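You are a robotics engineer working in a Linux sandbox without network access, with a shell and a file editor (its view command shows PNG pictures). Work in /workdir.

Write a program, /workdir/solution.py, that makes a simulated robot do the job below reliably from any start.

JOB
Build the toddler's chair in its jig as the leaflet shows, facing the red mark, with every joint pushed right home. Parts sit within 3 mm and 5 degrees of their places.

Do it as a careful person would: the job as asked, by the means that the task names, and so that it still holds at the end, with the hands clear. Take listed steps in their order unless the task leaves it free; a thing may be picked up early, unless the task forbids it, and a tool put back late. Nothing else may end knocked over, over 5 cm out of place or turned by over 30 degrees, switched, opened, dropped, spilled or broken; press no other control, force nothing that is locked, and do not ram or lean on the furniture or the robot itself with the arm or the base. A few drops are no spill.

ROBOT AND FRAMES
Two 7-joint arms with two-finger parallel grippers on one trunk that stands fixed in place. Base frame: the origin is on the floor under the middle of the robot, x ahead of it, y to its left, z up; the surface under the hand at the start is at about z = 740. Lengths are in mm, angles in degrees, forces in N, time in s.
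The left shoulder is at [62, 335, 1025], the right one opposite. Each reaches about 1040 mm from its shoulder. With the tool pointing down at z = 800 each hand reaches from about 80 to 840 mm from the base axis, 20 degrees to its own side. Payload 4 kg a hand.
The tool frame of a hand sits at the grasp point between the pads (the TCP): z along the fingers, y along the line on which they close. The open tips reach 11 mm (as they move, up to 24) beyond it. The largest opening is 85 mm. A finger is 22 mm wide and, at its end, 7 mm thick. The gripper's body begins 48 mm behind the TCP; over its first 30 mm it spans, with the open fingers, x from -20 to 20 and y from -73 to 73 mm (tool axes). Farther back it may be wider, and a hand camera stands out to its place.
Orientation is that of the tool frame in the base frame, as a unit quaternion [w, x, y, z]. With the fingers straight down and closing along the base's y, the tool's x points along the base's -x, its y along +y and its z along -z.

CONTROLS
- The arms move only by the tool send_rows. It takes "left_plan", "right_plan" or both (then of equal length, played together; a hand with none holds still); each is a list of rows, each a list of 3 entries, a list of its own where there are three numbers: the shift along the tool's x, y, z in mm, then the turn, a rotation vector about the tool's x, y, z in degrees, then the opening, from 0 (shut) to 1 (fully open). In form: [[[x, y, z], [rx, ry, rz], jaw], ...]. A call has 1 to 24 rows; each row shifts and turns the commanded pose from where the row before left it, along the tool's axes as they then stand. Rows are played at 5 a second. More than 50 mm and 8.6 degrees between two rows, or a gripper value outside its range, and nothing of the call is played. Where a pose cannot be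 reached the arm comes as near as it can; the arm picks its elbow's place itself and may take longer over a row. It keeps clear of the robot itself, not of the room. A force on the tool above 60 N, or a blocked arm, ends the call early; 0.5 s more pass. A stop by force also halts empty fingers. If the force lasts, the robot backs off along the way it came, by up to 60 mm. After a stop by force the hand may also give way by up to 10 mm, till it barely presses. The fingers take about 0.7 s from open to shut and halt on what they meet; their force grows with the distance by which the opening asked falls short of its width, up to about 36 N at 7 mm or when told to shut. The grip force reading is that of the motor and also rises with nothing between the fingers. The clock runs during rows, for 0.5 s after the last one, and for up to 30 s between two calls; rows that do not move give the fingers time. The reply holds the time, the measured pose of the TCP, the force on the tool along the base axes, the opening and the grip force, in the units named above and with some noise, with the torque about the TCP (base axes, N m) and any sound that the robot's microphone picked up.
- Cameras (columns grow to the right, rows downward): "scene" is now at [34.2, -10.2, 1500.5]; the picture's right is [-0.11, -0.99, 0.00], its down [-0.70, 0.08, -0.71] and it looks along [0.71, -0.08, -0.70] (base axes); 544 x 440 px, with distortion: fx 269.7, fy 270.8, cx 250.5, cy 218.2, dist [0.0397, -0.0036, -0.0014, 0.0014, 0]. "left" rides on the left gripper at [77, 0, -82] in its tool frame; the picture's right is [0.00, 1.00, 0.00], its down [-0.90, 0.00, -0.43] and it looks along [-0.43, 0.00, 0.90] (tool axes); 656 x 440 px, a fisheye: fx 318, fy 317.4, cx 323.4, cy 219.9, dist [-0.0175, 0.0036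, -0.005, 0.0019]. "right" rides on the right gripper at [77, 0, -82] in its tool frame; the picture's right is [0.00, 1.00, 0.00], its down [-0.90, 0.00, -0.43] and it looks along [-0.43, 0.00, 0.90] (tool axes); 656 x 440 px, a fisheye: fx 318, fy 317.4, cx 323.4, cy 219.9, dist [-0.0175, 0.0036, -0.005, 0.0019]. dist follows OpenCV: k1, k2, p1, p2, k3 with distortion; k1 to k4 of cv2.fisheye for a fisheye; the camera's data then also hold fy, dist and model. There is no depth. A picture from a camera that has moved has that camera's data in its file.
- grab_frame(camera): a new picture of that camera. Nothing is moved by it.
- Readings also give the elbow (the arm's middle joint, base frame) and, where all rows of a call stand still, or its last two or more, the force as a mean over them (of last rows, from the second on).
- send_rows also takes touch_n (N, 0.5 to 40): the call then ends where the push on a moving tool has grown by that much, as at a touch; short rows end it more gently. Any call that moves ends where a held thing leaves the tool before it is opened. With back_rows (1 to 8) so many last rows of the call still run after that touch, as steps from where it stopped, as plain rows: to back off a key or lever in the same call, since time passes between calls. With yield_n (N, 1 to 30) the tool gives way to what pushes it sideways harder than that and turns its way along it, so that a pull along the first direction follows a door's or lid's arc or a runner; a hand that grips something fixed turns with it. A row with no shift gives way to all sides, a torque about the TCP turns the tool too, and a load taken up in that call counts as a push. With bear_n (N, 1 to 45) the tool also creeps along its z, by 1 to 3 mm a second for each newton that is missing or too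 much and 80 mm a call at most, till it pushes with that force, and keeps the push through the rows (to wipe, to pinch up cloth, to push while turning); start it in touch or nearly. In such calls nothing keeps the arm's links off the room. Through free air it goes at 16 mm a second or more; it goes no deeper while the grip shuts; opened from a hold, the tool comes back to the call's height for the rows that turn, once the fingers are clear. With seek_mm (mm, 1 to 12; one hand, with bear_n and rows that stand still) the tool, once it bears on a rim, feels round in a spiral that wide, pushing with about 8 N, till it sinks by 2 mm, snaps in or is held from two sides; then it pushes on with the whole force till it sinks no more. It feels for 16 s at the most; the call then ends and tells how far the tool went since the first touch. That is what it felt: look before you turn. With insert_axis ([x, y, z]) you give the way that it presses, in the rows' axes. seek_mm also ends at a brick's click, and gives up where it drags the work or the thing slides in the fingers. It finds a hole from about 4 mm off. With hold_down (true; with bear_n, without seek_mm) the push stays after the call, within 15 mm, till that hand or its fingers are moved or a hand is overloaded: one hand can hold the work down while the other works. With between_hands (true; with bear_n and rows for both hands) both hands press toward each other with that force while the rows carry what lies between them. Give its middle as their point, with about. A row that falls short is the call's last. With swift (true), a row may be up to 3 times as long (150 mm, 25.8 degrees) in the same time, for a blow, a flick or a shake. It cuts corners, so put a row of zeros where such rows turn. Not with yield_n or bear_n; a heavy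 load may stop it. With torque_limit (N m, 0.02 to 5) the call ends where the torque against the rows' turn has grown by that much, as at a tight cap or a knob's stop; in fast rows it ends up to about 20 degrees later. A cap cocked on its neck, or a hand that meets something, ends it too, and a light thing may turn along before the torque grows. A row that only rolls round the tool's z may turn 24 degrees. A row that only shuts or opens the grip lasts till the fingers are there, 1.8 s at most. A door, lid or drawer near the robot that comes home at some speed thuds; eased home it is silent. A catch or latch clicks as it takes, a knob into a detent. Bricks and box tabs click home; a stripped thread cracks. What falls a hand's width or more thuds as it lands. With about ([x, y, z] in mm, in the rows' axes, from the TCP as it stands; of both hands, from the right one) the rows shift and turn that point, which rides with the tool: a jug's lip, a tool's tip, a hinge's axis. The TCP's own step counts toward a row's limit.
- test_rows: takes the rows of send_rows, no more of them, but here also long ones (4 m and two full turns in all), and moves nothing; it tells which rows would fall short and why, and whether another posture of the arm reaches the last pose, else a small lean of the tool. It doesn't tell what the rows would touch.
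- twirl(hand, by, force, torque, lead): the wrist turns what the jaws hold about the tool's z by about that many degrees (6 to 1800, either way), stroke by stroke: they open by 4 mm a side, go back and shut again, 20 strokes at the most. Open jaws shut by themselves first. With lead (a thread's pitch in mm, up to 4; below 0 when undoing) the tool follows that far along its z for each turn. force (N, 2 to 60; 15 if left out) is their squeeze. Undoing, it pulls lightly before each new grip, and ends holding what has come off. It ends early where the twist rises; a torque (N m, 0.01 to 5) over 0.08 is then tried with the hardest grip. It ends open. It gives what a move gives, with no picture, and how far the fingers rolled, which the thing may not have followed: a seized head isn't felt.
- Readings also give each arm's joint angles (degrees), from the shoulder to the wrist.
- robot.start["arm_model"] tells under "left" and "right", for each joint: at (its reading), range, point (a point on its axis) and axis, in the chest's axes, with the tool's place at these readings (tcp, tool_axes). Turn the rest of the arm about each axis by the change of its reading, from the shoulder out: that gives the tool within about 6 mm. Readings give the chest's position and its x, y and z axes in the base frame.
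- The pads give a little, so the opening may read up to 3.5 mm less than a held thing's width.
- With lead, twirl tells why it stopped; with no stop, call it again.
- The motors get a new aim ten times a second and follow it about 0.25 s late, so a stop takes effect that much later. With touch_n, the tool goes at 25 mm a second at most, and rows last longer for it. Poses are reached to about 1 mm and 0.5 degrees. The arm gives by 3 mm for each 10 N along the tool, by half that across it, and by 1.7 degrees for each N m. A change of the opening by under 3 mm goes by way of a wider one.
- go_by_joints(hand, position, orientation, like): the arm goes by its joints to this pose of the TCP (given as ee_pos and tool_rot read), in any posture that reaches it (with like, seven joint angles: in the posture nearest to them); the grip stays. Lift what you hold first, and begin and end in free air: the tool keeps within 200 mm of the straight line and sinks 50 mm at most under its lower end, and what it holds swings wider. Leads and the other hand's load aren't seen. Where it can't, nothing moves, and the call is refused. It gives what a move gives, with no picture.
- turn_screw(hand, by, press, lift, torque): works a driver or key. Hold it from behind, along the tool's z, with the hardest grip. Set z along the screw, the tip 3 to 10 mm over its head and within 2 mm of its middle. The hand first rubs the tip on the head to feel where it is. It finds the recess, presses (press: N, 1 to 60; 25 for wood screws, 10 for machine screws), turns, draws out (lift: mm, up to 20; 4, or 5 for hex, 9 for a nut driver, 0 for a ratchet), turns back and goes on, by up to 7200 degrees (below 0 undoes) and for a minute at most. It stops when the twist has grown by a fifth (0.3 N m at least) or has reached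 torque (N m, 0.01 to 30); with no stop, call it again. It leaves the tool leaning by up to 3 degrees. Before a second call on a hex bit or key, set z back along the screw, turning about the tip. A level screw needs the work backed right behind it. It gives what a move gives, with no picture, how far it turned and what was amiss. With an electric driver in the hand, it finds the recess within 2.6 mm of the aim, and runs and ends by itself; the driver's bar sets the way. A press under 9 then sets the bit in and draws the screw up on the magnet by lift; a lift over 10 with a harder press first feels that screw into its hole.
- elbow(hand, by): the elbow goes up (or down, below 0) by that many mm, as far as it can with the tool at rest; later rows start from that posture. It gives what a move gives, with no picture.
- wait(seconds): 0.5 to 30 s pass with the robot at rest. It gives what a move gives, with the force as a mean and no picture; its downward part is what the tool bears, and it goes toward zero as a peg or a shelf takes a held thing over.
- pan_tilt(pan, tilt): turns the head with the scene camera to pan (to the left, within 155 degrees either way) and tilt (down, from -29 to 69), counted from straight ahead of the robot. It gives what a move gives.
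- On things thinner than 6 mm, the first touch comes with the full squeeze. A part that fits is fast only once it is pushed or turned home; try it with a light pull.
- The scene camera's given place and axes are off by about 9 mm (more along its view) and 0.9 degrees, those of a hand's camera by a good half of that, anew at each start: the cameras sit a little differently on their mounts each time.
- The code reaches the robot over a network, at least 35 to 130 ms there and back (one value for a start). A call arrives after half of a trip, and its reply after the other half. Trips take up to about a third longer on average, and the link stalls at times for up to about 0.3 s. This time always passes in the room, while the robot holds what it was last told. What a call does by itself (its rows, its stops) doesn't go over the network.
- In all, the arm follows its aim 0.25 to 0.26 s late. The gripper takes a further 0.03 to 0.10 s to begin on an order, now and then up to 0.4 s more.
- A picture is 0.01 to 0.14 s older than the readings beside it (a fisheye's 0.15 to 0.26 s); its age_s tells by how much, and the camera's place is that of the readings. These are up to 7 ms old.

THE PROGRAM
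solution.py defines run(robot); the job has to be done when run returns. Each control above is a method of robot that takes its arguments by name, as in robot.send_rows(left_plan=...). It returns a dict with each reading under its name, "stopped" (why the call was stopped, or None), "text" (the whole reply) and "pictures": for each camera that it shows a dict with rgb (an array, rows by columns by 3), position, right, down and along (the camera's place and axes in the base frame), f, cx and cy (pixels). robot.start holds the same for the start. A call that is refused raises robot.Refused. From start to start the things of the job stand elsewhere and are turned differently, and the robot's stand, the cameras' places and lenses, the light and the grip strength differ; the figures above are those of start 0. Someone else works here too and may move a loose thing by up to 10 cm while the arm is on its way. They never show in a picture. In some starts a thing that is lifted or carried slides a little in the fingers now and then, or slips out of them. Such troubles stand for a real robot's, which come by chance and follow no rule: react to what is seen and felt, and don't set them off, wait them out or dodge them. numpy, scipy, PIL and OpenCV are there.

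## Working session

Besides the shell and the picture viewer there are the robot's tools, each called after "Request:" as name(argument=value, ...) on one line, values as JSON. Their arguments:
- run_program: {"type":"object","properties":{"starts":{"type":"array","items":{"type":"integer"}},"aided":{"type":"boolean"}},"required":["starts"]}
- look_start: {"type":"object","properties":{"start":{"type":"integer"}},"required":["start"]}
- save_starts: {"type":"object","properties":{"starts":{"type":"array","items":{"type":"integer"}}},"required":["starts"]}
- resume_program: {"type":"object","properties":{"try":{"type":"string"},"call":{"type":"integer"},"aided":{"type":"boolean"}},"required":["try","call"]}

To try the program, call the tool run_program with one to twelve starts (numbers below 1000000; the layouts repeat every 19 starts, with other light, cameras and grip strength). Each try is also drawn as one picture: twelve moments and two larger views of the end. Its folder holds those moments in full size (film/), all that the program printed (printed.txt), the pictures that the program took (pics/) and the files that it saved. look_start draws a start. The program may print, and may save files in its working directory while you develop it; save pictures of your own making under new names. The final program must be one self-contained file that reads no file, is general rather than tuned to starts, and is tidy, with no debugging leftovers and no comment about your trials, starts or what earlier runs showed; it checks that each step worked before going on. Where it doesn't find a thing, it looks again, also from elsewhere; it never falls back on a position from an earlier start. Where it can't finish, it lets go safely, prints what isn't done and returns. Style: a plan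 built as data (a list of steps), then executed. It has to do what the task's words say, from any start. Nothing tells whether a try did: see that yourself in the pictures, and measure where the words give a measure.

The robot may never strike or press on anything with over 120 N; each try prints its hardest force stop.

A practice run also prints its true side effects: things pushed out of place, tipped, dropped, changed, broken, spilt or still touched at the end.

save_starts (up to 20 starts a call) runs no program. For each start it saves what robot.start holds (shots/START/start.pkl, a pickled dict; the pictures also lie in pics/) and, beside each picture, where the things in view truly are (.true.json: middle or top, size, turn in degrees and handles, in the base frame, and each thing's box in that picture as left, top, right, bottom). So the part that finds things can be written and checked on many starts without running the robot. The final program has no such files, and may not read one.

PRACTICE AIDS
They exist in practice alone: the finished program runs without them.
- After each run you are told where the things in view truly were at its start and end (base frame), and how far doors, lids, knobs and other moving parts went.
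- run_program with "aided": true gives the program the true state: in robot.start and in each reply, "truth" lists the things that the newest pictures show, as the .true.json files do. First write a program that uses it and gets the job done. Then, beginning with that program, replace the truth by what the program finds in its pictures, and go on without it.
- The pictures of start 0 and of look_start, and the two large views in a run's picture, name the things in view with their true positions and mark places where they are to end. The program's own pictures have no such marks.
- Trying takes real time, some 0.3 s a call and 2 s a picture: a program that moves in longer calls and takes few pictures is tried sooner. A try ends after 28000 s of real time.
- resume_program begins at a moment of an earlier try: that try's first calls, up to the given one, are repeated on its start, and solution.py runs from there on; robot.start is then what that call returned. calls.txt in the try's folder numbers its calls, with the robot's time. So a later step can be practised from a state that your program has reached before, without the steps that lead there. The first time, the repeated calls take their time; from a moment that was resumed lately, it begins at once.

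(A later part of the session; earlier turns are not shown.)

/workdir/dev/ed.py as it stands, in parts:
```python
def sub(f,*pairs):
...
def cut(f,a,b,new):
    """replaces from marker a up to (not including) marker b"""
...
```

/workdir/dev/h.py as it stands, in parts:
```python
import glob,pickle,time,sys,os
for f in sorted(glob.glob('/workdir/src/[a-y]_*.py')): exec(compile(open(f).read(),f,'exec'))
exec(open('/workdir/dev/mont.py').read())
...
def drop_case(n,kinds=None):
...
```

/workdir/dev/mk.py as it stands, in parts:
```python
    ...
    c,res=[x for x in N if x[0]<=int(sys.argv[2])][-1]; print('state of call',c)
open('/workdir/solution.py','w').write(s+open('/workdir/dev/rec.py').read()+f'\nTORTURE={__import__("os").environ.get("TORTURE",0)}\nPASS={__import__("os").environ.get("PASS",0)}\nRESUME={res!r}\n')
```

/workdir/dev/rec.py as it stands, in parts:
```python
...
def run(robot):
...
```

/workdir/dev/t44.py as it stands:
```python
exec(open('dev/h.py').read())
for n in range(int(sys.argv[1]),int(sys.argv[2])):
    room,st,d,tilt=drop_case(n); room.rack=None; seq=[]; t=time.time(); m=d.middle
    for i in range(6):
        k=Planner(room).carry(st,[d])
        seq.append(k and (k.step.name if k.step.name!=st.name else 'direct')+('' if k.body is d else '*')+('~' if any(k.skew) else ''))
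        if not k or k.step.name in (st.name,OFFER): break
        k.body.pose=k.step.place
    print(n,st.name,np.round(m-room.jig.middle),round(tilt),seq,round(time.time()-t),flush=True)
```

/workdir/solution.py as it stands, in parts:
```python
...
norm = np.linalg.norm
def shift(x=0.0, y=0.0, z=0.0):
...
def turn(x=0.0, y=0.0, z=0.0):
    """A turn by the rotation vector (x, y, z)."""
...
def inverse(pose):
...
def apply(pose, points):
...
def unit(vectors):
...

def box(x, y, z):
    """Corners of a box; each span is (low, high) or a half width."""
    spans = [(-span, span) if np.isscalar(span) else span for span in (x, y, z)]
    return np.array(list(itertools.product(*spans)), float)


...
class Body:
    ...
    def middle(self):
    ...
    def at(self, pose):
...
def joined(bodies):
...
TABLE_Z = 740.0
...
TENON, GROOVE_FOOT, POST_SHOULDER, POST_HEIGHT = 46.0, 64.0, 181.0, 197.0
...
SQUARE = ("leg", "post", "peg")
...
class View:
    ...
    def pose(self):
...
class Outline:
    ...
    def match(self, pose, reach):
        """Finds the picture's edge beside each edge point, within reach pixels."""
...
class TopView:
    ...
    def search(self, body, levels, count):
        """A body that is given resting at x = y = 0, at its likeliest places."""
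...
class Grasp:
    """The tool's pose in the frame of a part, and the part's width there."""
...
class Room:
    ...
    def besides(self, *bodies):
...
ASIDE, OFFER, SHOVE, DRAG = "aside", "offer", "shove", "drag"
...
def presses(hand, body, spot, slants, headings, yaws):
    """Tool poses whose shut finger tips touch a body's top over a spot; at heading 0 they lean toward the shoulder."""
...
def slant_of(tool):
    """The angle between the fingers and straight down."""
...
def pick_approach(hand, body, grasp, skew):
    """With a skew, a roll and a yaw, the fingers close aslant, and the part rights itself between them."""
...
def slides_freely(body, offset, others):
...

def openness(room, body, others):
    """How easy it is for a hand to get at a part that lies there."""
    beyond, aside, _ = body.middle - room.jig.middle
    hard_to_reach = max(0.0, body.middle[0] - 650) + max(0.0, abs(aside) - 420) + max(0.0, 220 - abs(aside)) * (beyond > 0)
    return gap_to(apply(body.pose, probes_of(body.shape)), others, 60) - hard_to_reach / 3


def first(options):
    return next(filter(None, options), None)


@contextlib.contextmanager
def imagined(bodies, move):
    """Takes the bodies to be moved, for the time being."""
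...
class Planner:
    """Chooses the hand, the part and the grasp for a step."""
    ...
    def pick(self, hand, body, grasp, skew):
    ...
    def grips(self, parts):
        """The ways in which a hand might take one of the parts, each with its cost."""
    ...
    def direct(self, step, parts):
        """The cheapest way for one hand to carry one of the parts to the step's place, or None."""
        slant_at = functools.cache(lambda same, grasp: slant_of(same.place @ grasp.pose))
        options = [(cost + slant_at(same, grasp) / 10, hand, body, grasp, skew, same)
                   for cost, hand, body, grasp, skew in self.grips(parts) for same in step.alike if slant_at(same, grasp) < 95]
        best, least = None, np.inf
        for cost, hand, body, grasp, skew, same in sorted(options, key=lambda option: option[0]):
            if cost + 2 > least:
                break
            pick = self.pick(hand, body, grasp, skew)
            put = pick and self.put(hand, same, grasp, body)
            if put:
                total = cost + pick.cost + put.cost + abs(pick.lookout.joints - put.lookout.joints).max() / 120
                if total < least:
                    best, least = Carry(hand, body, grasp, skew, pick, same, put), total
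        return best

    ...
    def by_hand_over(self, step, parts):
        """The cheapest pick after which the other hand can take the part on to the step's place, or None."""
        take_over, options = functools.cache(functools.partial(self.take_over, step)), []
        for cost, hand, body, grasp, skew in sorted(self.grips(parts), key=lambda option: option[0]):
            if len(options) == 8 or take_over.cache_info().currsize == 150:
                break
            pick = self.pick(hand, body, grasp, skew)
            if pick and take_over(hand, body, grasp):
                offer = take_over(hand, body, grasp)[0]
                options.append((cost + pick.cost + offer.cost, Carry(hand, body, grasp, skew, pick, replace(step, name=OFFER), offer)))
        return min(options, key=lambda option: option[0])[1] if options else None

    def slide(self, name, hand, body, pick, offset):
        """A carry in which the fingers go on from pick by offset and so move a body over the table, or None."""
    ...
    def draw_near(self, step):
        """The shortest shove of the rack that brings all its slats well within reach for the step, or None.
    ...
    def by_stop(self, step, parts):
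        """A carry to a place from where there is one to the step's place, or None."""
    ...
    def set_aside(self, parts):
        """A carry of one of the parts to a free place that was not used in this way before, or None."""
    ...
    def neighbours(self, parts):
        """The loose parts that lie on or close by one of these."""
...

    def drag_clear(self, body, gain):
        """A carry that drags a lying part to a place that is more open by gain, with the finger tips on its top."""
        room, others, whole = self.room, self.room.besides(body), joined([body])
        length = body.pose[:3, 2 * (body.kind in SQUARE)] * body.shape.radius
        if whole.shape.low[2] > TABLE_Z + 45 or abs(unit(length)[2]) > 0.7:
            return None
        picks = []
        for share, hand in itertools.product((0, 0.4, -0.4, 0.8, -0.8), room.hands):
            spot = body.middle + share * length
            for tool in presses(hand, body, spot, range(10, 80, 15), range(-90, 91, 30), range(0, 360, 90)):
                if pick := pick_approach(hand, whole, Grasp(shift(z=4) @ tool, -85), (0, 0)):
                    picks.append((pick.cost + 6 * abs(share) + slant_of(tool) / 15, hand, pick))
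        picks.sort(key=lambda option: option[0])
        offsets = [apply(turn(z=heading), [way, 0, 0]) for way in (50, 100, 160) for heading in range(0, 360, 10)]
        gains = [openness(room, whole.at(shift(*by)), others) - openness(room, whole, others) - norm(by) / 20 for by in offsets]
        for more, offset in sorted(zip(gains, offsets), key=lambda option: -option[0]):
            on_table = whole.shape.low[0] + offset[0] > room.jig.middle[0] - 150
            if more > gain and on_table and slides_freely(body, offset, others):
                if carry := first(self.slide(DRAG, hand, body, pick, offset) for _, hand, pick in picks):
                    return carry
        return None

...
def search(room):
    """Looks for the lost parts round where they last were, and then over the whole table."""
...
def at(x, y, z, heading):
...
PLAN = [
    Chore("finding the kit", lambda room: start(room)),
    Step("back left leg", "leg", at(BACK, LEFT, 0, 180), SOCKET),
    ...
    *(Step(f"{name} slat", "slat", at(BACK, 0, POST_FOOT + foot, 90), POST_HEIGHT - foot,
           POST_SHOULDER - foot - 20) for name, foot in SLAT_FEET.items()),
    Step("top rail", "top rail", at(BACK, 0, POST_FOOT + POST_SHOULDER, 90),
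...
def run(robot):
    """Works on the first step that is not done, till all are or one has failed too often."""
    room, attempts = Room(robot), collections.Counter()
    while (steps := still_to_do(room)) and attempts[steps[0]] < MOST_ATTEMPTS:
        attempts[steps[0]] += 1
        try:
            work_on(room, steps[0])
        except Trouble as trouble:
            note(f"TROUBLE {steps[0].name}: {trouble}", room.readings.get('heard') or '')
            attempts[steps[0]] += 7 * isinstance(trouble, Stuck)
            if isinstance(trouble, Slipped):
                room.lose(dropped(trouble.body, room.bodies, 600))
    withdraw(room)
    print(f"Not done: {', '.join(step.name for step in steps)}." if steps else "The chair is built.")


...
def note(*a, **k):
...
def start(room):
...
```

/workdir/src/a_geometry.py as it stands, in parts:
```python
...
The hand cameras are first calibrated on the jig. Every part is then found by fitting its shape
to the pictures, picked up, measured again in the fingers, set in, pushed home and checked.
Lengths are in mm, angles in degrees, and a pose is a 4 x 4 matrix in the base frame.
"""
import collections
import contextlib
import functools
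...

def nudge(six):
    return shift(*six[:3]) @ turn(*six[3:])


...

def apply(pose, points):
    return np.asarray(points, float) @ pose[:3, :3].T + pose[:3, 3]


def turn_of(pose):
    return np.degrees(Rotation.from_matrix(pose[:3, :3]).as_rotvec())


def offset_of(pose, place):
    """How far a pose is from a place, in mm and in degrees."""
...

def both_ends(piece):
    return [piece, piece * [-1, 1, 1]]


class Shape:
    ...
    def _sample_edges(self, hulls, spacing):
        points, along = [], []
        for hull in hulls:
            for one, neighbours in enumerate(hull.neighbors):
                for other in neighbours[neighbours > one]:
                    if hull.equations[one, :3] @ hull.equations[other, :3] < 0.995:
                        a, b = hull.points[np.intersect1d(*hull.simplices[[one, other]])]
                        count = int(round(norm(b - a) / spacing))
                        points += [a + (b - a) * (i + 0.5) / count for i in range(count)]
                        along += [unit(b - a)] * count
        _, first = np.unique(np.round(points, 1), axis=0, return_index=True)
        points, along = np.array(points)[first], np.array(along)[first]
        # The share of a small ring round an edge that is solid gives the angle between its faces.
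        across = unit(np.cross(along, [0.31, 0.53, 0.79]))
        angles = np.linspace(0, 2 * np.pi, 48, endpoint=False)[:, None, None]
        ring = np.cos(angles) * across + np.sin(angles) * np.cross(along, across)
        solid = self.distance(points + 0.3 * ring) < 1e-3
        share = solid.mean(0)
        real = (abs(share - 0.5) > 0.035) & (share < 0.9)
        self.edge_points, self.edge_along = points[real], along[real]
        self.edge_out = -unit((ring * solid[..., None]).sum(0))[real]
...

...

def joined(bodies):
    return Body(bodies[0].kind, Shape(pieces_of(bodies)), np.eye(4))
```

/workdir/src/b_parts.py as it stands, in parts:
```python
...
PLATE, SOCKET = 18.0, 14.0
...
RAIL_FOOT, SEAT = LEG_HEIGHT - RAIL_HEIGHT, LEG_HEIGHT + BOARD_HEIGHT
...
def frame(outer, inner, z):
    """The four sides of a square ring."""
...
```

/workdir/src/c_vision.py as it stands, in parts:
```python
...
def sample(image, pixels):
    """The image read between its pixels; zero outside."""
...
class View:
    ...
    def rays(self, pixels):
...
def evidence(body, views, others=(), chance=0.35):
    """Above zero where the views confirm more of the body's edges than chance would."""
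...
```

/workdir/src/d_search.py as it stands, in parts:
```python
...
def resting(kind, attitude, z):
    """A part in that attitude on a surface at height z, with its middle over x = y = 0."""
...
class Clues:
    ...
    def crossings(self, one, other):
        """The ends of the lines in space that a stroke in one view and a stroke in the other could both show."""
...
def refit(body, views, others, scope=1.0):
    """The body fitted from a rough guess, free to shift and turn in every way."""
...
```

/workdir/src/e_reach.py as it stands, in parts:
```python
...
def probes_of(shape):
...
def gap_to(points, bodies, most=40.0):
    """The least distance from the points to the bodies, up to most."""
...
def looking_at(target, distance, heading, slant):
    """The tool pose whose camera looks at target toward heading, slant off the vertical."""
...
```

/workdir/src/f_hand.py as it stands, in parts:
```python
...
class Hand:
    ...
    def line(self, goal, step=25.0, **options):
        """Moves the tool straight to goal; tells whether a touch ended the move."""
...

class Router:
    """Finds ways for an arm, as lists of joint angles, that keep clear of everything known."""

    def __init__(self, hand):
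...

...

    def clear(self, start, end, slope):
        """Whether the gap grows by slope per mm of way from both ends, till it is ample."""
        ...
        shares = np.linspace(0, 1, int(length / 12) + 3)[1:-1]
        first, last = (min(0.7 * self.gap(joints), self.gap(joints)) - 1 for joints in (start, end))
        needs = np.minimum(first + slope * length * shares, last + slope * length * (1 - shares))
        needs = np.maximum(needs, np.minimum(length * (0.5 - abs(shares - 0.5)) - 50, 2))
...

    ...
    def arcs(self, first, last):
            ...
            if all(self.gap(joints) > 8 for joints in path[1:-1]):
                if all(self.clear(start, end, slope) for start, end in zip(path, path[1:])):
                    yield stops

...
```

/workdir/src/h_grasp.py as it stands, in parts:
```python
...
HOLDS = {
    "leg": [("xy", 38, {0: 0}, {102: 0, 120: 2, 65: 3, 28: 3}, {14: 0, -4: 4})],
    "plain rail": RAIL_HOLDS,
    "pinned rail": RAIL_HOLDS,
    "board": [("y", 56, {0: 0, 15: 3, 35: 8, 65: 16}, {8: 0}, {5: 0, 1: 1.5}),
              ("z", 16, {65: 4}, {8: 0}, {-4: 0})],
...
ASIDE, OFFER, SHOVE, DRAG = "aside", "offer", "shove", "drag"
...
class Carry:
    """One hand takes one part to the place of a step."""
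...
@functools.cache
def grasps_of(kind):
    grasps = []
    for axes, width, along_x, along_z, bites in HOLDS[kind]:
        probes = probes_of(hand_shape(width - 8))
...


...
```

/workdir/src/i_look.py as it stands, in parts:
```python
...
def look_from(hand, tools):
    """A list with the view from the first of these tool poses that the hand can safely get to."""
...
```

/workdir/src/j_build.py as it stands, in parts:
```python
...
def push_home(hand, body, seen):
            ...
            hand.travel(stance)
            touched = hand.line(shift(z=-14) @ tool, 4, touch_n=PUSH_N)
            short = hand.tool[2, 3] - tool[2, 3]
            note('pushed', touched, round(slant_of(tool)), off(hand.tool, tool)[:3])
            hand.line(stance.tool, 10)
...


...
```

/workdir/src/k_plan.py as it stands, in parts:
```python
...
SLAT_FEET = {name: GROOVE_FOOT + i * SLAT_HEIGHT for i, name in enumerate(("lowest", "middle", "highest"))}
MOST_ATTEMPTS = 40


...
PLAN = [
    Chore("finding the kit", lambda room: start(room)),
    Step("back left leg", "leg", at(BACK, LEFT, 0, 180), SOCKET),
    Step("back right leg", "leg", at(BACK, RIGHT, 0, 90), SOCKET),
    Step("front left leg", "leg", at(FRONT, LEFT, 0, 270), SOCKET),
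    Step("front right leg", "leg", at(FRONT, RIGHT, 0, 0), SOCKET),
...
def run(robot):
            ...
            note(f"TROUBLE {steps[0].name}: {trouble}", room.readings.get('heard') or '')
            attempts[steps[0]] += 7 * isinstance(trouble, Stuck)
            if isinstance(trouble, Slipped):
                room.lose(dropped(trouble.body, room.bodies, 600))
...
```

```bash
cd /workdir; cat src/d_search.py
```

```text
class TopView:
    """Level slices through a patch of the room, put together from several views."""
    CELL = 2.0

    def __init__(self, views, centre, half_size):
        self.views, self.slices = views, {}
        self.grid = self.cells(*half_size) + centre

    def cells(self, half_x, half_y):
        x, y = (self.CELL * np.arange(-(half // self.CELL), half // self.CELL + 1) for half in (half_x, half_y))
        return np.stack(np.meshgrid(x, y), -1)

    def slice_at(self, z):
        """The edges and the wood colour that the views agree on at height z."""
        z = round(z)
        if z not in self.slices:
            points = np.dstack([self.grid, np.full(self.grid.shape[:2], z)])
            total, weights = 0.0, 0.0
            for view in self.views:
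                pixels = view.project(points)
                steep = np.clip(unit(view.eye - points)[..., 2] - 0.35, 0, 1)
                weight = (sample(view.clear, pixels) * steep)[..., None]
                total += weight * np.dstack([edge_field(sample(view.tone, pixels)), sample(view.wood, pixels)])
                weights += weight
            mean = (total / (weights + 0.1)).astype(np.float32)
            mean[..., 2] **= 2
            self.slices[z] = cv2.split(mean)
        return self.slices[z]

    def search(self, body, levels, count):
        """A body that is given resting at x = y = 0, at its likeliest places."""
        colour = {"jig": 0.0, "leaflet": 0.0, "stand": 0.3}.get(body.kind, 1.0)
        period = 360 if lean_of(body.pose) > 45 else 90 if body.kind in SQUARE + ("jig", "leaflet") else 180
        span = norm(apply(body.pose, body.shape.corners)[:, :2], axis=1).max()
        cells = self.cells(span + 10, span + 10)
        sections = [np.clip(0.5 - body.distance(np.dstack([cells, np.full(cells.shape[:2], z - 2.5)])) / 3, 0, 1)
                    for z in levels]
        best, best_yaw = np.full(self.grid.shape[:2], -9.0), np.zeros(self.grid.shape[:2])
        for yaw in np.linspace(-period / 2, period / 2, int(np.radians(period) * span / 5) + 3, endpoint=False):
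            warp = cv2.getRotationMatrix2D((len(cells) // 2,) * 2, -yaw, 1)
            merit = 0.0
            for z, section in zip(levels, sections):
                inside = cv2.warpAffine(section, warp, section.shape)
                rim = cv2.dilate(inside, np.ones((7, 7))) - inside
                edges = edge_field(np.dstack([0.15 * inside] * 2))
                kernels = [*cv2.split(edges / norm(edges, axis=2).sum()),
                           colour * (inside / inside.sum() - 0.5 * rim / rim.sum())]
                merit += sum(cv2.filter2D(layer, -1, kernel, borderType=cv2.BORDER_CONSTANT)
                             for layer, kernel in zip(self.slice_at(z), kernels)) / len(levels)
            best_yaw[merit > best] = yaw
            best = np.maximum(best, merit)
        peaks = np.argwhere(best == cv2.dilate(best, np.ones((13, 13))))
        peaks = sorted(map(tuple, peaks), key=lambda cell: -best[cell])[:count]
        return [body.at(shift(*self.grid[cell]) @ turn(z=best_yaw[cell]) @ body.pose) for cell in peaks]


def mean_colour(points, views, layer, bodies=()):
    """The mean of a colour layer of the views over those of the points that they see."""
    values = [sample(getattr(view, layer), view.project(points))[view.sees(points, bodies)] for view in views]
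    values = np.concatenate(values)
    return values.sum() / (len(values) + 1)


def facing_the_mark(jig, views):
    """The jig turned so that its -x side has the red mark, and how red that side is."""
    mark = np.array([(x, y, PLATE + 1) for x in (-128, -118, -108) for y in range(-45, 46, 5)])
    turned = [jig.at(jig.pose @ turn(z=yaw)) for yaw in (0, 90, 180, 270)]
    redness = [mean_colour(apply(body.pose, mark), views, "red") for body in turned]
    return turned[int(np.argmax(redness))], max(redness)


def find_jig(views):
    """The jig as the best single view shows it, or None."""
    found, best = None, 0.3
    for view in views:
        sought = part("jig", shift(z=TABLE_Z))
        levels = [TABLE_Z + PLATE + SOCKET]
        for jig in TopView([view], (620, 0), (360, 560)).search(sought, levels, 2):
            jig = fit(jig, [view], [10, 10, 10, 1, 1, 5])
            jig, redness = facing_the_mark(jig, [view])
            merit, amount = agreement(jig, [view])
            if redness > 0.1 and merit * amount / (amount + 100) > best:
                found, best = jig.at(levelled(jig.pose, TABLE_Z)), merit * amount / (amount + 100)
    return found


def calibrate(jig, views):
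    """Sets the errors of the cameras' mounts so that all views agree on the jig, and returns it."""
    mounts = list(dict.fromkeys(view.mount for view in views))
    spread = np.r_[20, 20, 1, 5, np.tile(MOUNT_SPREAD, len(mounts))]

    def adopt(values):
        for mount, error in zip(mounts, values[4:].reshape(-1, 6)):
            mount.error = error.copy()
        return jig.pose @ shift(*values[:3]) @ turn(z=values[3])

    def misses(values):
        pose = adopt(values)
        off = [(view.project(apply(pose, points)) - pixels).ravel() for view, points, pixels in marks]
        return np.concatenate(off + [values / spread])

    for reach in (18, 8):
        marks = []
        for view in views:
            seen = settle(jig, [view], [reach, reach, 1.5 * reach, 0, 0, 2], tries=600)
            seen = fit(seen, [view], [10, 10, 10, 1, 1, 3])
            points = Outline(view, seen).points[::10]
            marks.append((view, points, view.project(apply(seen.pose, points))))
        start = np.concatenate([np.zeros(4)] + [mount.error for mount in mounts])
        jig = jig.at(adopt(least_squares(misses, start, loss="soft_l1", x_scale=spread).x))
    return fit(jig, views, [5, 5, 1, 0, 0, 2], reaches=(4, 3, 2, 2), mounts=mounts)


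def lookalikes(body):
    """The body and those that rest as it does and differ from it only in slots, grooves or pins."""
    options = [body]
    if body.kind in MOUTHS:
        options += [body.at(body.pose @ turn(z=yaw)) for yaw in (90, 180, 270)]
    if body.kind == "leg":
        options += [leg.at(leg.pose @ shift(z=LEG_HEIGHT) @ turn(y=180)) for leg in options]
    if body.kind in ("plain rail", "pinned rail"):
        options.append(part("plain rail" if body.kind == "pinned rail" else "pinned rail", body.pose))
        if lean_of(body.pose) > 45:
            options.append(part("pinned rail", body.pose @ shift(z=RAIL_HEIGHT) @ turn(y=180)))
    return options


def likeness(body, views, others):
    """The edges of a post's groove are easily taken for its outline, so they count for little."""
    return shade(body, views, others) + evidence(body, views, others) / (150 if body.kind == "post" else 25)


def identify(body, views, others, margin=0.0):
    """The body, or a lookalike of it that the views bear out better by that margin."""
    options = lookalikes(body)
    if len(options) == 1:
        return body
    return max(options, key=lambda option: likeness(option, views, others) + margin * (option is body))


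def in_doubt(body, views, others):
    """Whether the views leave it open which way round a leg or a post lies."""
    merits = sorted(likeness(option, views, others) for option in lookalikes(body) if body.kind in MOUTHS)
    return bool(merits) and merits[-1] - merits[-2] < (0.8 if body.kind == "post" else 1.2)


def find_kit(views, jig):
    """The parts of the kit and their holders, as far as the views show them."""
    top = TopView(views, (jig.middle[0] + 130, jig.middle[1]), (370, 600))
    found = []
    for kind, count, foot in KIT:
        sought, levels = part(kind, shift(z=TABLE_Z + foot)), OUTLINE_LEVELS[kind]
        stands = [body for body in found if body.kind == "stand" and kind in ("post", "peg")]
        rivals = [body for body in [jig, *found] if body not in stands]
        options = []
        for body in top.search(sought, TABLE_Z + foot + np.array(levels), count + 16):
            held = all(stand.distance(body.pose[:3, 3] + 10 * UP) < -8 for stand in stands)
            if len(options) < count + 4 and held and not any(map(body.overlaps, rivals)):
                body = identify(fit(body, views, [4, 4, 0, 0, 0, 4], found), views, found)
                body = fit(body, views, [2, 2, 0, 0, 0, 2], found, (2, 2))
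                options.append((evidence(body, views, found), body))
        chosen = []
        for merit, body in sorted(options, key=lambda option: -option[0]):
            if len(chosen) < count and merit > 10 and body.kind == kind and not any(map(body.overlaps, chosen)):
                chosen.append(body)
        found += chosen
    slats = [body for body in found if body.kind == "slat"]
    if slats:
        rack = part("rack", levelled(slats[0].pose, TABLE_Z))
        rack.pose[:2, 3] = np.mean([slat.middle[:2] for slat in slats], 0)
        found.append(rack)
    return found


def find_wall(views, jig):
    """The wall along the table's right edge, which is the strongest long line on that side."""
    top = TopView(views, (jig.middle[0] + 150, jig.middle[1] - 600), (320, 300))
    lines = -top.slice_at(TABLE_Z)[0].mean(1)
    edge = top.grid[lines > 0.75 * lines.max(), 0, 1].max()
    return part("wall", shift(jig.middle[0], edge - 8))


def resting(kind, attitude, z):
    """A part in that attitude on a surface at height z, with its middle over x = y = 0."""
    pose = attitude @ shift(*-SHAPES[kind].middle)
    return part(kind, shift(z=z - apply(pose, SHAPES[kind].corners)[:, 2].min()) @ pose)


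def dropped(body, others, most):
    """The body let down by so much at the most, till it rests on the table or on one of the others."""
    points = apply(body.pose, probes_of(body.shape))
    least, most, fall = min(gap_to(points, others, 1), 0) - 0.2, min(most, points[:, 2].min() - TABLE_Z), 0.0
    while fall < most and gap_to(points - (fall + 0.5) * UP, others, 1) > least:
        fall += 0.5
    return body.at(shift(z=-min(fall, most)) @ body.pose)


def at_rest(body, views, others):
    """The body set on what bears it; flat on one side if it leans on nothing or the views allow that."""
    sides = np.vstack([body.pose[:3, :3].T, -body.pose[:3, :3].T])
    tilt = Rotation.align_vectors([UP], [sides[sides[:, 2].argmax()]])[0].as_rotvec(degrees=True)
    flat = dropped(body.at(shift(*body.middle) @ turn(*tilt) @ shift(*-body.middle) @ body.pose), others, 6)
    flat = fit(flat, views, [3, 3, 0, 0, 0, 3], others)
    alone = gap_to(apply(body.pose, probes_of(body.shape)), others, 8) > 6
    loss = agreement(body, views, others)[0] - agreement(flat, views, others)[0]
    return flat if norm(tilt) < 25 and loss < 0.06 + 0.14 * alone else dropped(body, others, 4)


class Clues:
    """The edges in several views that no known body explains."""

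    def __init__(self, views, known):
        self.views, self.known, self.fields, self.strokes = views, known, {}, {}
        for view in views:
            fresh = view.clear * (cv2.dilate(view.wood, np.ones((7, 7))) > 0.5)
            for outline in (Outline(view, body, known) for body in known if body.kind != "wall"):
                pixels, normal = outline.drawn(outline.pose)
                ends = pixels[:, None] + normal[:, None, ::-1] * [[2, -2], [-2, 2]]
                cv2.polylines(fresh, np.round(ends).astype(np.int32), False, 0.1, 3)
            self.fields[view] = cv2.GaussianBlur(edge_field(view.tone) * fresh[..., None], (0, 0), 1.5)
            layers = [cv2.normalize(layer, None, 0, 255, cv2.NORM_MINMAX, cv2.CV_8U) for layer in cv2.split(view.tone)[:2]]
            found = [cv2.createLineSegmentDetector().detect(layer)[0] for layer in layers]
            ends = np.vstack([np.zeros((1, 1, 4))] + [lines for lines in found if lines is not None]).reshape(-1, 2, 2)
            length = norm(ends[:, 1] - ends[:, 0], axis=1) * (sample(fresh, np.linspace(ends[:, 0], ends[:, 1], 9)).mean(0) - 0.3)
            self.strokes[view] = view.rays(ends[np.argsort(-length)[:min(80, (length > 6).sum())]])

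    def support(self, views, points, along):
        return np.array([on_edges(self.fields[view], *view.draw(points, along)) for view in views])

    def crossings(self, one, other):
        """The ends of the lines in space that a stroke in one view and a stroke in the other could both show."""
        rays, others = self.strokes[one], self.strokes[other]
        planes, own = (unit(np.cross(ends[:, 0], ends[:, 1])) for ends in (others, rays))
        depth = planes @ (other.eye - one.eye) / (rays @ planes.T + 1e-9)
        ends = one.eye + np.moveaxis(depth, 2, 0)[..., None] * rays
        off_middle = norm(unit(ends.mean(2) - other.eye) - unit(others.mean(1))[:, None], axis=2)
        overlap = off_middle < 0.7 * norm(others[:, :1] - others[:, 1:], axis=2)
        in_reach = ((ends > [250, -720, TABLE_Z - 3]) & (ends < [1100, 720, TABLE_Z + 320])).all((2, 3))
        length = norm(ends[:, :, 1] - ends[:, :, 0], axis=2)
        return ends[overlap & in_reach & (length < 260) & (abs(planes @ own.T) < 0.99)]

    def lines(self, count):
        """The middles and directions of the best borne out straight edges in space."""
        ends = np.vstack([np.zeros((0, 2, 3))] + [self.crossings(*pair) for pair in itertools.permutations(self.views, 2)])
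        ends = ends[ends[:, :, 2].mean(1) > TABLE_Z + 4]
        points, along = np.linspace(ends[:, 0], ends[:, 1], 7, axis=1), unit(ends[:, 1:] - ends[:, :1])
        support = np.sort(self.support(self.views, points, along).mean(2), axis=0)[-4:]
        merit = support[:-1].sum(0) * norm(ends[:, 1] - ends[:, 0], axis=1) ** 0.3
        chosen = []
        for i in np.argsort(-merit)[:40 * count]:
            middle = points[i, 3]
            new = all(norm(middle - other) > 40 or norm(np.cross(middle - other, way)) > 6 for other, way in chosen)
            if len(chosen) < count and new and gap_to(points[i, 3:4], self.known, 5) > 3:
                chosen.append((middle, along[i, 0]))
        return chosen

    def guesses(self, kind, count, tries=900):
        """Places for a part in any attitude, each with one of its long edges on such a line; the best first."""
        shape, chance, axis = SHAPES[kind], np.random.default_rng(3), UP if kind in SQUARE else np.eye(3)[0]
        anchors = shape.edge_points[(abs(shape.edge_along @ axis) > 0.99) & (shape.edge_angle < 110)]
        sharp = np.flatnonzero(shape.edge_angle < 140)
        marks, found = chance.choice(sharp, 70), []
        for middle, way in self.lines(3 * count):
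            onto = Rotation.concatenate([Rotation.align_vectors([sign * way], [axis])[0] for sign in (1, -1)])
            rolls = Rotation.from_rotvec(np.outer(chance.uniform(0, 2 * np.pi, tries), way))
            axes = (rolls * onto[np.arange(tries) % 2]).inv().as_matrix()
            places = middle - chance.choice(anchors, tries)[:, None] @ axes
            views = sorted((view for view in self.views if view.sees(middle[None], self.known)[0]),
                           key=lambda view: norm(view.eye - middle))[:5]
            support = self.support(views, shape.edge_points[marks] @ axes + places, shape.edge_along[marks] @ axes)
            if len(views) > 1:
                merits = support.mean(2).sum(0) / (len(views) + 1)
                pose = shift(*places[merits.argmax(), 0])
                pose[:3, :3] = axes[merits.argmax()].T
                found.append((merits.max(), part(kind, pose)))
        return [body for _, body in sorted(found, key=lambda guess: -guess[0])[:count]]


def refit(body, views, others, scope=1.0):
    """The body fitted from a rough guess, free to shift and turn in every way."""
    spread = scope * np.array([5, 5, 6, 6, 6, 20] if body.kind in SQUARE else [6, 6, 6, 20, 6, 4])
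    body = settle(body, views, spread, others, body.pose @ shift(*body.shape.middle), int(600 * scope ** 3))
    return fit(body, views, [4] * 6, others)


def track_down(body, views, known):
    """The part near a rough guess, and the evidence that a wooden part of that kind is there."""
    seen = fit(identify(refit(body, views, known), views, known), views, [2] * 6, known, (2, 2))
    wooden = mean_colour(apply(seen.pose, seen.shape.skin), views, "wood", known) > 0.3
    if wooden and seen.kind == body.kind and not any(map(seen.overlaps, known)):
        return seen, evidence(seen, views, known, 0.45)
    return body, -np.inf


def find_stray(lost, views, known):
    """A part that may stand, lie or lean anywhere; None if the views do not show it."""
    options = [track_down(lost, views, known)]
    if options[0][1] < 30 or agreement(options[0][0], views, known)[0] < 0.63:
        options += [track_down(guess, views, known) for guess in Clues(views, known).guesses(lost.kind, 8 + len(views))]
        options.sort(key=lambda option: -option[1])
        options += [track_down(body, views, known) for body, _ in options[:3]]
    found, merit = max(options, key=lambda option: option[1])
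    if merit < 25 or agreement(found, views, known)[0] < 0.56:
        return None
    return at_rest(lengthwise(found, views, known, 100), views, known)
```

```bash
cd /workdir; export OMP_NUM_THREADS=1; cat > tmp/e.py <<'E'
exec(open('dev/ed.py').read())
cut('h','    def drag_clear(self',None,'''    def drags(self, body, gain):
        """Carries that drag a lying part to places that are more open by gain, with the finger tips on its top."""
        room, others, whole = self.room, self.room.besides(body), joined([body])
        length = body.pose[:3, 2 * (body.kind in SQUARE)] * body.shape.radius
        if whole.shape.low[2] > TABLE_Z + 45 or abs(unit(length)[2]) > 0.7:
            return
        picks = []
        for share, hand in itertools.product((0, 0.4, -0.4, 0.8, -0.8), room.hands):
            spot = body.middle + share * length
            for tool in presses(hand, body, spot, range(10, 80, 15), range(-90, 91, 30), range(0, 360, 90)):
                if pick := pick_approach(hand, whole, Grasp(shift(z=4) @ tool, -85), (0, 0)):
                    picks.append((pick.cost + 6 * abs(share) + slant_of(tool) / 15, hand, pick))
        offsets = [apply(turn(z=heading), [way, 0, 0]) for way in (50, 100, 160) for heading in range(0, 360, 10)]
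        costs = [norm(offset) / 20 - openness(room, whole.at(shift(*offset)), others) for offset in offsets]
        for cost, offset in by_cost(zip(costs, offsets)):
            on_table = whole.shape.low[0] + offset[0] > room.jig.middle[0] - 150
            if -cost > openness(room, whole, others) + gain and on_table and slides_freely(body, offset, others):
                if carry := first(self.slide(DRAG, hand, body, pick, offset) for _, hand, pick in by_cost(picks)):
                    yield carry

    def by_drag(self, parts, gain):
        """A drag of one of the parts, if possible to where a hand can grip it; or None."""
        drags = [carry for body in parts for carry in itertools.islice(self.drags(body, gain), 12)]
        for planner, carry in itertools.product((self, Planner(self.room, daring=True)), drags):
            with imagined([carry.body], carry.step.place @ inverse(carry.body.pose)):
                if any(planner.pick(*grip) for _, *grip in planner.grips([carry.body])):
                    return carry
        return first(drags)

    def carry(self, step, parts):
        """The next carry on the way of one of the parts to the step's place, or None; the surer means come first."""
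        daring = Planner(self.room, daring=True)
        return (self.direct(step, parts) or self.draw_near(step)
                or self.by_hand_over(step, parts) or self.by_stop(step, parts) or self.by_drag(parts, 10)
                or daring.direct(step, parts) or daring.by_hand_over(step, parts)
                or daring.set_aside(parts + self.neighbours(parts)) or self.by_drag(parts, -40))


''')
sub('h','''def first(options):
    return next(filter(None, options), None)
''','''def first(options):
    """The first of the options that is not None."""
    return next(filter(None, options), None)
''')
sub('a','''def box(x, y, z):''','''def by_cost(options):
    """Tuples in the order of their first entries, the least first."""
    return sorted(options, key=lambda option: option[0])


def box(x, y, z):''')
import re
for f in ('h_grasp','j_build'):
    s=open(f'src/{f}.py').read()
    s=s.replace('sorted(options, key=lambda option: option[0])','by_cost(options)').replace('sorted(self.grips(parts), key=lambda option: option[0])','by_cost(self.grips(parts))').replace('min(options, key=lambda option: option[0])','by_cost(options)[0]')
    open(f'src/{f}.py','w').write(s)
sub('k','POST_SHOULDER - foot - 20)','min(POST_SHOULDER - foot - 20, 50))')
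E
python tmp/e.py; cat > dev/final.py <<'E'
import glob,re,ast,sys
s=''.join(open(f).read() for f in sorted(glob.glob('/workdir/src/[a-y]_*.py')))
s=s.replace('''note(f"TROUBLE {steps[0].name}: {trouble}", room.readings.get('heard') or '')''','''print(f"{steps[0].name}: {trouble}")''')
s=s.replace('lambda room: start(room)','survey')
s=''.join(l for l in s.splitlines(True) if not re.match(r'\s*(if .*: )?note\(',l))
assert not re.search(r'\bnote\(|truth|\boff\(|cdesc|state_of',s)
s=s.rstrip()+'\n'
open(sys.argv[1] if sys.argv[1:] else '/workdir/solution.py','w').write(s)
for i,l in enumerate(s.splitlines(),1):
    if len(l)>120: print(i,len(l),l.strip())
t=ast.parse(s)
names=[n.id for n in ast.walk(t) if isinstance(n,ast.Name) and isinstance(n.ctx,ast.Load)]+[n.attr for n in ast.walk(t) if isinstance(n,ast.Attribute) and isinstance(n.ctx,ast.Load)]
for n in ast.walk(t):
    if isinstance(n,(ast.FunctionDef,ast.ClassDef)) and n.name not in names and not n.name.startswith('__') and n.name!='run': print('unused def',n.name)
    if isinstance(n,ast.Attribute) and isinstance(n.ctx,ast.Store) and n.attr not in names: print('unused attr',n.attr)
    if isinstance(n,ast.FunctionDef):
        ld={m.id for m in ast.walk(n) if isinstance(m,ast.Name) and isinstance(m.ctx,ast.Load)}
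        st={m.id for m in ast.walk(n) if isinstance(m,ast.Name) and isinstance(m.ctx,ast.Store)}|{a.arg for a in n.args.args}
        if st-ld-{'_','self'}: print('unused in',n.name,st-ld-{'_','self'})
import builtins,symtable
top=symtable.symtable(s,'s','exec'); G={x.get_name() for x in top.get_symbols() if x.is_assigned() or x.is_imported() or x.is_namespace()}
print('unused globals',G-set(names)-{'run'})
def walk(tb):
    for x in tb.get_symbols():
        if x.is_global() and x.is_referenced() and x.get_name() not in G and not hasattr(builtins,x.get_name()): print('undefined',tb.get_name(),x.get_name())
        if tb.get_type()=='function' and x.is_local() and x.get_name() in G: print('shadow',tb.get_name(),x.get_name())
    for c in tb.get_children(): walk(c)
walk(top); print(len(s.splitlines()),'lines',len(s),'bytes')
E
python dev/final.py tmp/final.py
```

```text
864 123 layers = [cv2.normalize(layer, None, 0, 255, cv2.NORM_MINMAX, cv2.CV_8U) for layer in cv2.split(view.tone)[:2]]
867 130 length = norm(ends[:, 1] - ends[:, 0], axis=1) * (sample(fresh, np.linspace(ends[:, 0], ends[:, 1], 9)).mean(0) - 0.3)
887 123 ends = np.vstack([np.zeros((0, 2, 3))] + [self.crossings(*pair) for pair in itertools.permutations(self.views, 2)])
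1663 123 hard_to_reach = max(0.0, body.middle[0] - 650) + max(0.0, abs(aside) - 420) + max(0.0, 220 - abs(aside)) * (beyond > 0)
1711 127 for cost, hand, body, grasp, skew in self.grips(parts) for same in step.alike if slant_at(same, grasp) < 95]
1746 135 options.append((cost + pick.cost + offer.cost, Carry(hand, body, grasp, skew, pick, replace(step, name=OFFER), offer)))
1931 122 views += look_from(hand, (looking_at(jig.middle - [before, 0, 0], distance + more, hand.side * heading, slant)
1987 128 if evidence(seen, views, others) > 25 and (holder is room.rack or max(offset_of(seen.pose @ holder.pose, holder.pose)) > 3):
1993 133 """Finds the lost parts in the views, and those that something has moved; of the built ones, only the last few can have moved."""
1995 122 doubted += [body for body in list(room.built.values())[-4:] if not still_there(body, views, room.besides(body), 0.25)]
2144 130 askew = max((refit(body, views, bodies, 1.6) for body in (thought, seen)), key=lambda body: evidence(body, views, bodies))
unused in push_home {'touched'}
unused globals set()
shadow _sample_edges first
shadow _sample_edges i
shadow fit i
shadow adopt i
shadow lines i
shadow arm_at i
shadow __init__ name
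shadow remove name
shadow __init__ name
shadow line i
shadow clear first
shadow arcs first
shadow detours first
shadow detours i
shadow slide name
shadow measure_load i
shadow genexpr name
2536 lines 122036 bytes
```

```bash
cd /workdir; export OMP_NUM_THREADS=1; cat > tmp/e.py <<'E'
exec(open('dev/ed.py').read())
sub('a','''        _, first = np.unique(np.round(points, 1), axis=0, return_index=True)
        points, along = np.array(points)[first], np.array(along)[first]''','''        _, distinct = np.unique(np.round(points, 1), axis=0, return_index=True)
        points, along = np.array(points)[distinct], np.array(along)[distinct]''',
'''to the pictures, picked up, measured again in the fingers, set in, pushed home and checked.
''','''to the pictures, picked up, measured again in the fingers, set in, pushed home and checked.
A part that has been moved or has fallen is looked for, and gripped anew in whatever way it lies.
The steps are listed in PLAN, at the end of the file, and run() works through them.

''','''def nudge(six):
''','''def nudge(six):
    """A shift by the first three numbers and a turn by the last three."""
''','''def apply(pose, points):
''','''def apply(pose, points):
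    """Points given in the frame of a pose, in the frame in which that pose is given."""
''','''def turn_of(pose):
''','''def turn_of(pose):
    """The rotation vector of a pose."""
''','''def both_ends(piece):
''','''def both_ends(piece):
    """A piece and its mirror image along x."""
''','''def joined(bodies):
''','''def joined(bodies):
    """Several bodies as one, shaped in the base frame."""
''')
sub('d','''            layers = [cv2.normalize(layer, None, 0, 255, cv2.NORM_MINMAX, cv2.CV_8U) for layer in cv2.split(view.tone)[:2]]
            found = [cv2.createLineSegmentDetector().detect(layer)[0] for layer in layers]
            ends = np.vstack([np.zeros((1, 1, 4))] + [lines for lines in found if lines is not None]).reshape(-1, 2, 2)
            length = norm(ends[:, 1] - ends[:, 0], axis=1) * (sample(fresh, np.linspace(ends[:, 0], ends[:, 1], 9)).mean(0) - 0.3)
            self.strokes[view] = view.rays(ends[np.argsort(-length)[:min(80, (length > 6).sum())]])
''','''            self.strokes[view] = strokes_in(view, fresh)
''','''class Clues:''','''def strokes_in(view, mask):
    """The rays to both ends of the longest straight edges that a view shows within a mask."""
    layers = [cv2.normalize(layer, None, 0, 255, cv2.NORM_MINMAX, cv2.CV_8U) for layer in cv2.split(view.tone)[:2]]
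    found = [cv2.createLineSegmentDetector().detect(layer)[0] for layer in layers]
    ends = np.vstack([np.zeros((1, 1, 4))] + [lines for lines in found if lines is not None]).reshape(-1, 2, 2)
    within = sample(mask, np.linspace(ends[:, 0], ends[:, 1], 9)).mean(0)
    length = norm(ends[:, 1] - ends[:, 0], axis=1) * (within - 0.3)
    return view.rays(ends[np.argsort(-length)[:min(80, (length > 6).sum())]])


class Clues:''','''        ends = np.vstack([np.zeros((0, 2, 3))] + [self.crossings(*pair) for pair in itertools.permutations(self.views, 2)])
''','''        pairs = itertools.permutations(self.views, 2)
        ends = np.vstack([np.zeros((0, 2, 3))] + [self.crossings(*pair) for pair in pairs])
''','class TopView:','''# ---------------------------------------------------------------------------- finding things

class TopView:''')
sub('h','''    hard_to_reach = max(0.0, body.middle[0] - 650) + max(0.0, abs(aside) - 420) + max(0.0, 220 - abs(aside)) * (beyond > 0)
    return gap_to(apply(body.pose, probes_of(body.shape)), others, 60) - hard_to_reach / 3
''','''    far_off = max(0.0, body.middle[0] - 650) + max(0.0, abs(aside) - 420)
    behind_chair = max(0.0, 220 - abs(aside)) if beyond > 0 else 0.0
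    return gap_to(apply(body.pose, probes_of(body.shape)), others, 60) - (far_off + behind_chair) / 3
''','''                   for cost, hand, body, grasp, skew in self.grips(parts) for same in step.alike if slant_at(same, grasp) < 95]''',
'''                   for cost, hand, body, grasp, skew in self.grips(parts)
                   for same in step.alike if slant_at(same, grasp) < 95]''',
'''                options.append((cost + pick.cost + offer.cost, Carry(hand, body, grasp, skew, pick, replace(step, name=OFFER), offer)))''',
'''                carry = Carry(hand, body, grasp, skew, pick, replace(step, name=OFFER), offer)
                options.append((cost + pick.cost + offer.cost, carry))''',
'''def grasps_of(kind):
''','''def grasps_of(kind):
    """All the grasps that HOLDS allows on a kind of part, at every pitch of the fingers."""
''')
sub('i','''            views += look_from(hand, (looking_at(jig.middle - [before, 0, 0], distance + more, hand.side * heading, slant)
                                      for more in (0, 40, 80)))
''','''            spot, heading = jig.middle - [before, 0, 0], hand.side * heading
            views += look_from(hand, [looking_at(spot, distance + more, heading, slant) for more in (0, 40, 80)])
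''','''    if evidence(seen, views, others) > 25 and (holder is room.rack or max(offset_of(seen.pose @ holder.pose, holder.pose)) > 3):
        for body in group + room.holders * (holder is not room.rack):
''','''    moved = holder is room.rack or max(offset_of(seen.pose @ holder.pose, holder.pose)) > 3
    if moved and evidence(seen, views, others) > 25:
        for body in group if holder is room.rack else group + room.holders:
''','''    """Finds the lost parts in the views, and those that something has moved; of the built ones, only the last few can have moved."""
''','''    """Finds in the views the lost parts, and any loose or lately built part that something has moved."""
    latest = list(room.built.values())[-4:]
''','for body in list(room.built.values())[-4:] if','for body in latest if')
sub('j','''        askew = max((refit(body, views, bodies, 1.6) for body in (thought, seen)), key=lambda body: evidence(body, views, bodies))
''','''        freed = [refit(body, views, bodies, 1.6) for body in (thought, seen)]
        askew = max(freed, key=lambda body: evidence(body, views, bodies))
''','''            touched = hand.line(shift(z=-14)''','''            hand.line(shift(z=-14)''',"note('pushed', touched,","note('pushed',")
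s=open('src/f_hand.py').read(); i=s.index('class Router')
a,b=s[:i],s[i:]
b=b.replace('''        first, last = (min(0.7''','''        at_start, at_end = (min(0.7''').replace('np.minimum(first + slope * length * shares, last + slope','np.minimum(at_start + slope * length * shares, at_end + slope')
b=b.replace('all(self.clear(start, end, slope) for start, end in zip(path, path[1:]))','all(self.clear(*leg, slope) for leg in zip(path, path[1:]))'.replace('leg','stretch'))
import re
b=re.sub(r'\bfirst\b(?!\.)','start',b); b=re.sub(r'\blast\b','end',b)
open('src/f_hand.py','w').write(a+b)
sub('k','''MOST_ATTEMPTS = 40
''','''# A step is given up after so many attempts; one that ends stuck counts as several.
MOST_ATTEMPTS, STUCK_ATTEMPTS = 40, 7
''','''            attempts[steps[0]] += 7 * isinstance(trouble, Stuck)
            if isinstance(trouble, Slipped):''','''            if isinstance(trouble, Stuck):
                attempts[steps[0]] += STUCK_ATTEMPTS
            if isinstance(trouble, Slipped):''')
E
python tmp/e.py; python dev/final.py tmp/final.py | grep -v " i$\| name$"; grep -n "best first\|best start" src/f_hand.py; sed -i 's/drop_case(n);/drop_case(n,sys.argv[3:] or None);/' dev/t44.py;  (timeout 400 python dev/t44.py 200 260 slat > tmp/o1.txt 2>&1 &) ; for n in 0 20 41 102 120 136 166 194; do timeout 200 python dev/t44.py $n $((n+1)); done; timeout 200 python dev/t44.py 300 340 "top rail" "pinned rail" > tmp/o2.txt; sleep 30; cat tmp/o1.txt tmp/o2.txt | sed 's/.*\] [0-9]* \[/[/; s/ [0-9]*$//' | sort | uniq -c | sort -rn; grep -h None tmp/o[12].txt
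```

```text
unused globals set()
2562 lines 123138 bytes
320:        """Lists of stances that lead to goal, the best first."""
0 middle slat [ 238. -223.   13.] 0 ['drag', 'direct'] 7
20 middle slat [ 281. -285.   16.] 14 ['drag', 'direct'] 6
41 right peg [  41. -485.   -9.] 0 ['drag', 'direct'] 4
102 rear middle board [166. 328.  -8.] 0 ['drag', 'direct'] 3
120 left rail [196.  27.  -7.] 0 ['drag', 'offer'] 9
136 top rail [240. 313.  19.] 25 ['drag', 'direct~'] 2
194 highest slat [ 287. -141.    9.] 13 ['drag', 'direct~'] 27
     69 ['direct']
     17 ['direct~']
      7 [None]
      4 ['drag', 'direct']
      3 ['offer']
217 highest slat [109. -14. 152.] 0 [None] 13
222 middle slat [101. -40. 152.] 0 [None] 12
249 highest slat [ 93.  21. 152.] 0 [None] 16
250 middle slat [ 72. -50. 152.] 0 [None] 16
256 middle slat [ 75. -11. 152.] 0 [None] 1
257 highest slat [ 68. -32. 152.] 0 [None] 1
302 top rail [ 88. -15. 160.] 0 [None] 7
```

```bash
cd /workdir; export OMP_NUM_THREADS=1; cat > dev/t46.py <<'E'
exec(open('dev/h.py').read())
for n in range(int(sys.argv[1]),int(sys.argv[2])):
    room,st,d,tilt=drop_case(n,['slat','top rail']); room.rack=None; g=np.random.default_rng(n)
    while True:
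        c=resting(d.kind,turn(z=90+g.normal(0,8))@turn(x=g.choice([90,-90])),room.jig.pose[2,3]+PLATE+SEAT+0.3); c.pose=shift(*room.jig.middle[:2]+[g.uniform(35,75),g.normal(0,15)])@c.pose
        if gap_to(apply(c.pose,probes_of(c.shape)),room.besides(d))>-0.3: break
    d.pose=c.pose; seq=[]; t=time.time(); m=d.middle
    for i in range(3):
        k=Planner(room).carry(st,[d])
        seq.append(k and (k.step.name if k.step.name!=st.name else 'direct')+('' if k.body is d else '*')+(str(k.skew) if any(k.skew) else ''))
        if not k or k.step.name in (st.name,OFFER): break
        k.body.pose=k.step.place
    print(n,st.name,np.round(room.jig.middle[:2]),np.round(m-room.jig.middle),seq,round(time.time()-t),flush=True)
E
(timeout 400 python dev/t46.py 0 14 > tmp/o1.txt 2>&1 &) ; timeout 400 python dev/t46.py 14 28 > tmp/o2.txt 2>&1; sleep 20; cat tmp/o1.txt tmp/o2.txt
```

```text
0 top rail [580. -45.] [ 37.   2. 160.] ['direct(-10, -25)'] 5
1 middle slat [579.   5.] [ 41. -20. 152.] ['direct'] 4
2 top rail [530.   5.] [ 52. -12. 160.] [None] 6
3 top rail [630.   5.] [ 52. -30. 160.] [None] 5
4 highest slat [530.   5.] [ 50.  -9. 152.] ['direct(0, -25)'] 3
5 highest slat [530. 105.] [ 51. -17. 152.] ['direct(0, 25)'] 2
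6 middle slat [580. -45.] [ 48.  10. 152.] ['direct'] 2
7 top rail [530. 105.] [ 54.   7. 160.] ['direct(10, 25)'] 4
8 highest slat [531.   5.] [ 48.  -5. 152.] ['direct(0, -25)'] 4
9 middle slat [530.   5.] [ 72.   6. 152.] [None] 1
10 top rail [580.   5.] [ 40.  13. 160.] ['direct(0, -25)'] 1
11 lowest slat [579.   5.] [ 59.  -8. 152.] ['direct'] 3
12 highest slat [530. 105.] [ 43.  11. 152.] ['direct(0, -25)'] 3
13 top rail [580. 105.] [ 38.  11. 160.] ['direct(-10, -25)'] 5
14 lowest slat [630.   5.] [ 57.   0. 152.] ['direct'] 2
15 top rail [580. -45.] [ 49. -22. 160.] ['direct(-10, 25)'] 5
16 highest slat [530.   5.] [ 39.  15. 152.] ['direct(0, -25)'] 5
17 highest slat [530.   5.] [ 50.  -6. 152.] ['direct(0, -25)'] 4
18 top rail [530.   5.] [ 46. -17. 160.] [None] 6
19 highest slat [580. -45.] [ 46.  -9. 152.] ['direct(0, -25)'] 2
20 top rail [579.   5.] [ 40.   5. 160.] ['direct(0, -25)'] 1
21 middle slat [530.   5.] [ 63.  25. 152.] [None] 15
22 top rail [630.   5.] [ 54.  13. 160.] [None] 5
23 lowest slat [530.   5.] [ 40. -35. 152.] ['direct'] 5
24 middle slat [530. 105.] [ 58.   9. 152.] ['direct'] 2
25 highest slat [580. -45.] [ 44. -34. 152.] ['direct(0, 25)'] 3
26 top rail [530. 105.] [ 42.   1. 160.] ['direct(-10, -25)'] 5
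27 lowest slat [531.   5.] [ 40. -16. 152.] ['direct'] 5
```

```bash
cd /workdir; export OMP_NUM_THREADS=1; cat > tmp/e.py <<'E'
exec(open('dev/ed.py').read())
sub('h','''        if whole.shape.low[2] > TABLE_Z + 45 or abs(unit(length)[2]) > 0.7:
            return
''','''        offsets = [apply(turn(z=heading), [way, 0, 0]) for way in (50, 100, 160) for heading in range(0, 360, 10)]
        offsets = [offset for offset in offsets if is_borne(room, body.at(shift(*offset) @ body.pose))]
        if not offsets or abs(unit(length)[2]) > 0.7:
            return
''','''        offsets = [apply(turn(z=heading), [way, 0, 0]) for way in (50, 100, 160) for heading in range(0, 360, 10)]
        costs''','''        costs''','''            on_table = whole.shape.low[0] + offset[0] > room.jig.middle[0] - 150
            if -cost > openness(room, whole, others) + gain and on_table and slides''','''            if -cost > openness(room, whole, others) + gain and slides''',
'''def openness(room, body, others):''','''def is_borne(room, body):
    """Whether a part that was slid there lies safely on the table or on the middle of the seat."""
    nearest, _, height = apply(body.pose, body.shape.corners).min(0) - room.jig.pose[:3, 3]
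    if abs(height - PLATE - SEAT) < 3:
        return norm((body.middle - room.jig.middle)[:2]) < 30
    return height < 45 and nearest > -150


def openness(room, body, others):''')
E
python tmp/e.py; for n in 2 3 9 18 21 22; do timeout 400 python dev/t46.py $n $((n+1)); done; python dev/final.py | grep -v " i$\| name$"; cp solution.py tmp/final_v1.py
```

```text
2 top rail [530.   5.] [ 52. -12. 160.] ['drag', 'direct'] 7
3 top rail [630.   5.] [ 52. -30. 160.] ['drag', 'direct'] 5
9 middle slat [530.   5.] [ 72.   6. 152.] ['drag', 'direct'] 10
18 top rail [530.   5.] [ 46. -17. 160.] ['drag', 'direct'] 7
21 middle slat [530.   5.] [ 63.  25. 152.] ['drag', 'direct'] 24
22 top rail [630.   5.] [ 54.  13. 160.] ['drag', 'direct'] 5
unused globals set()
2570 lines 123489 bytes
```

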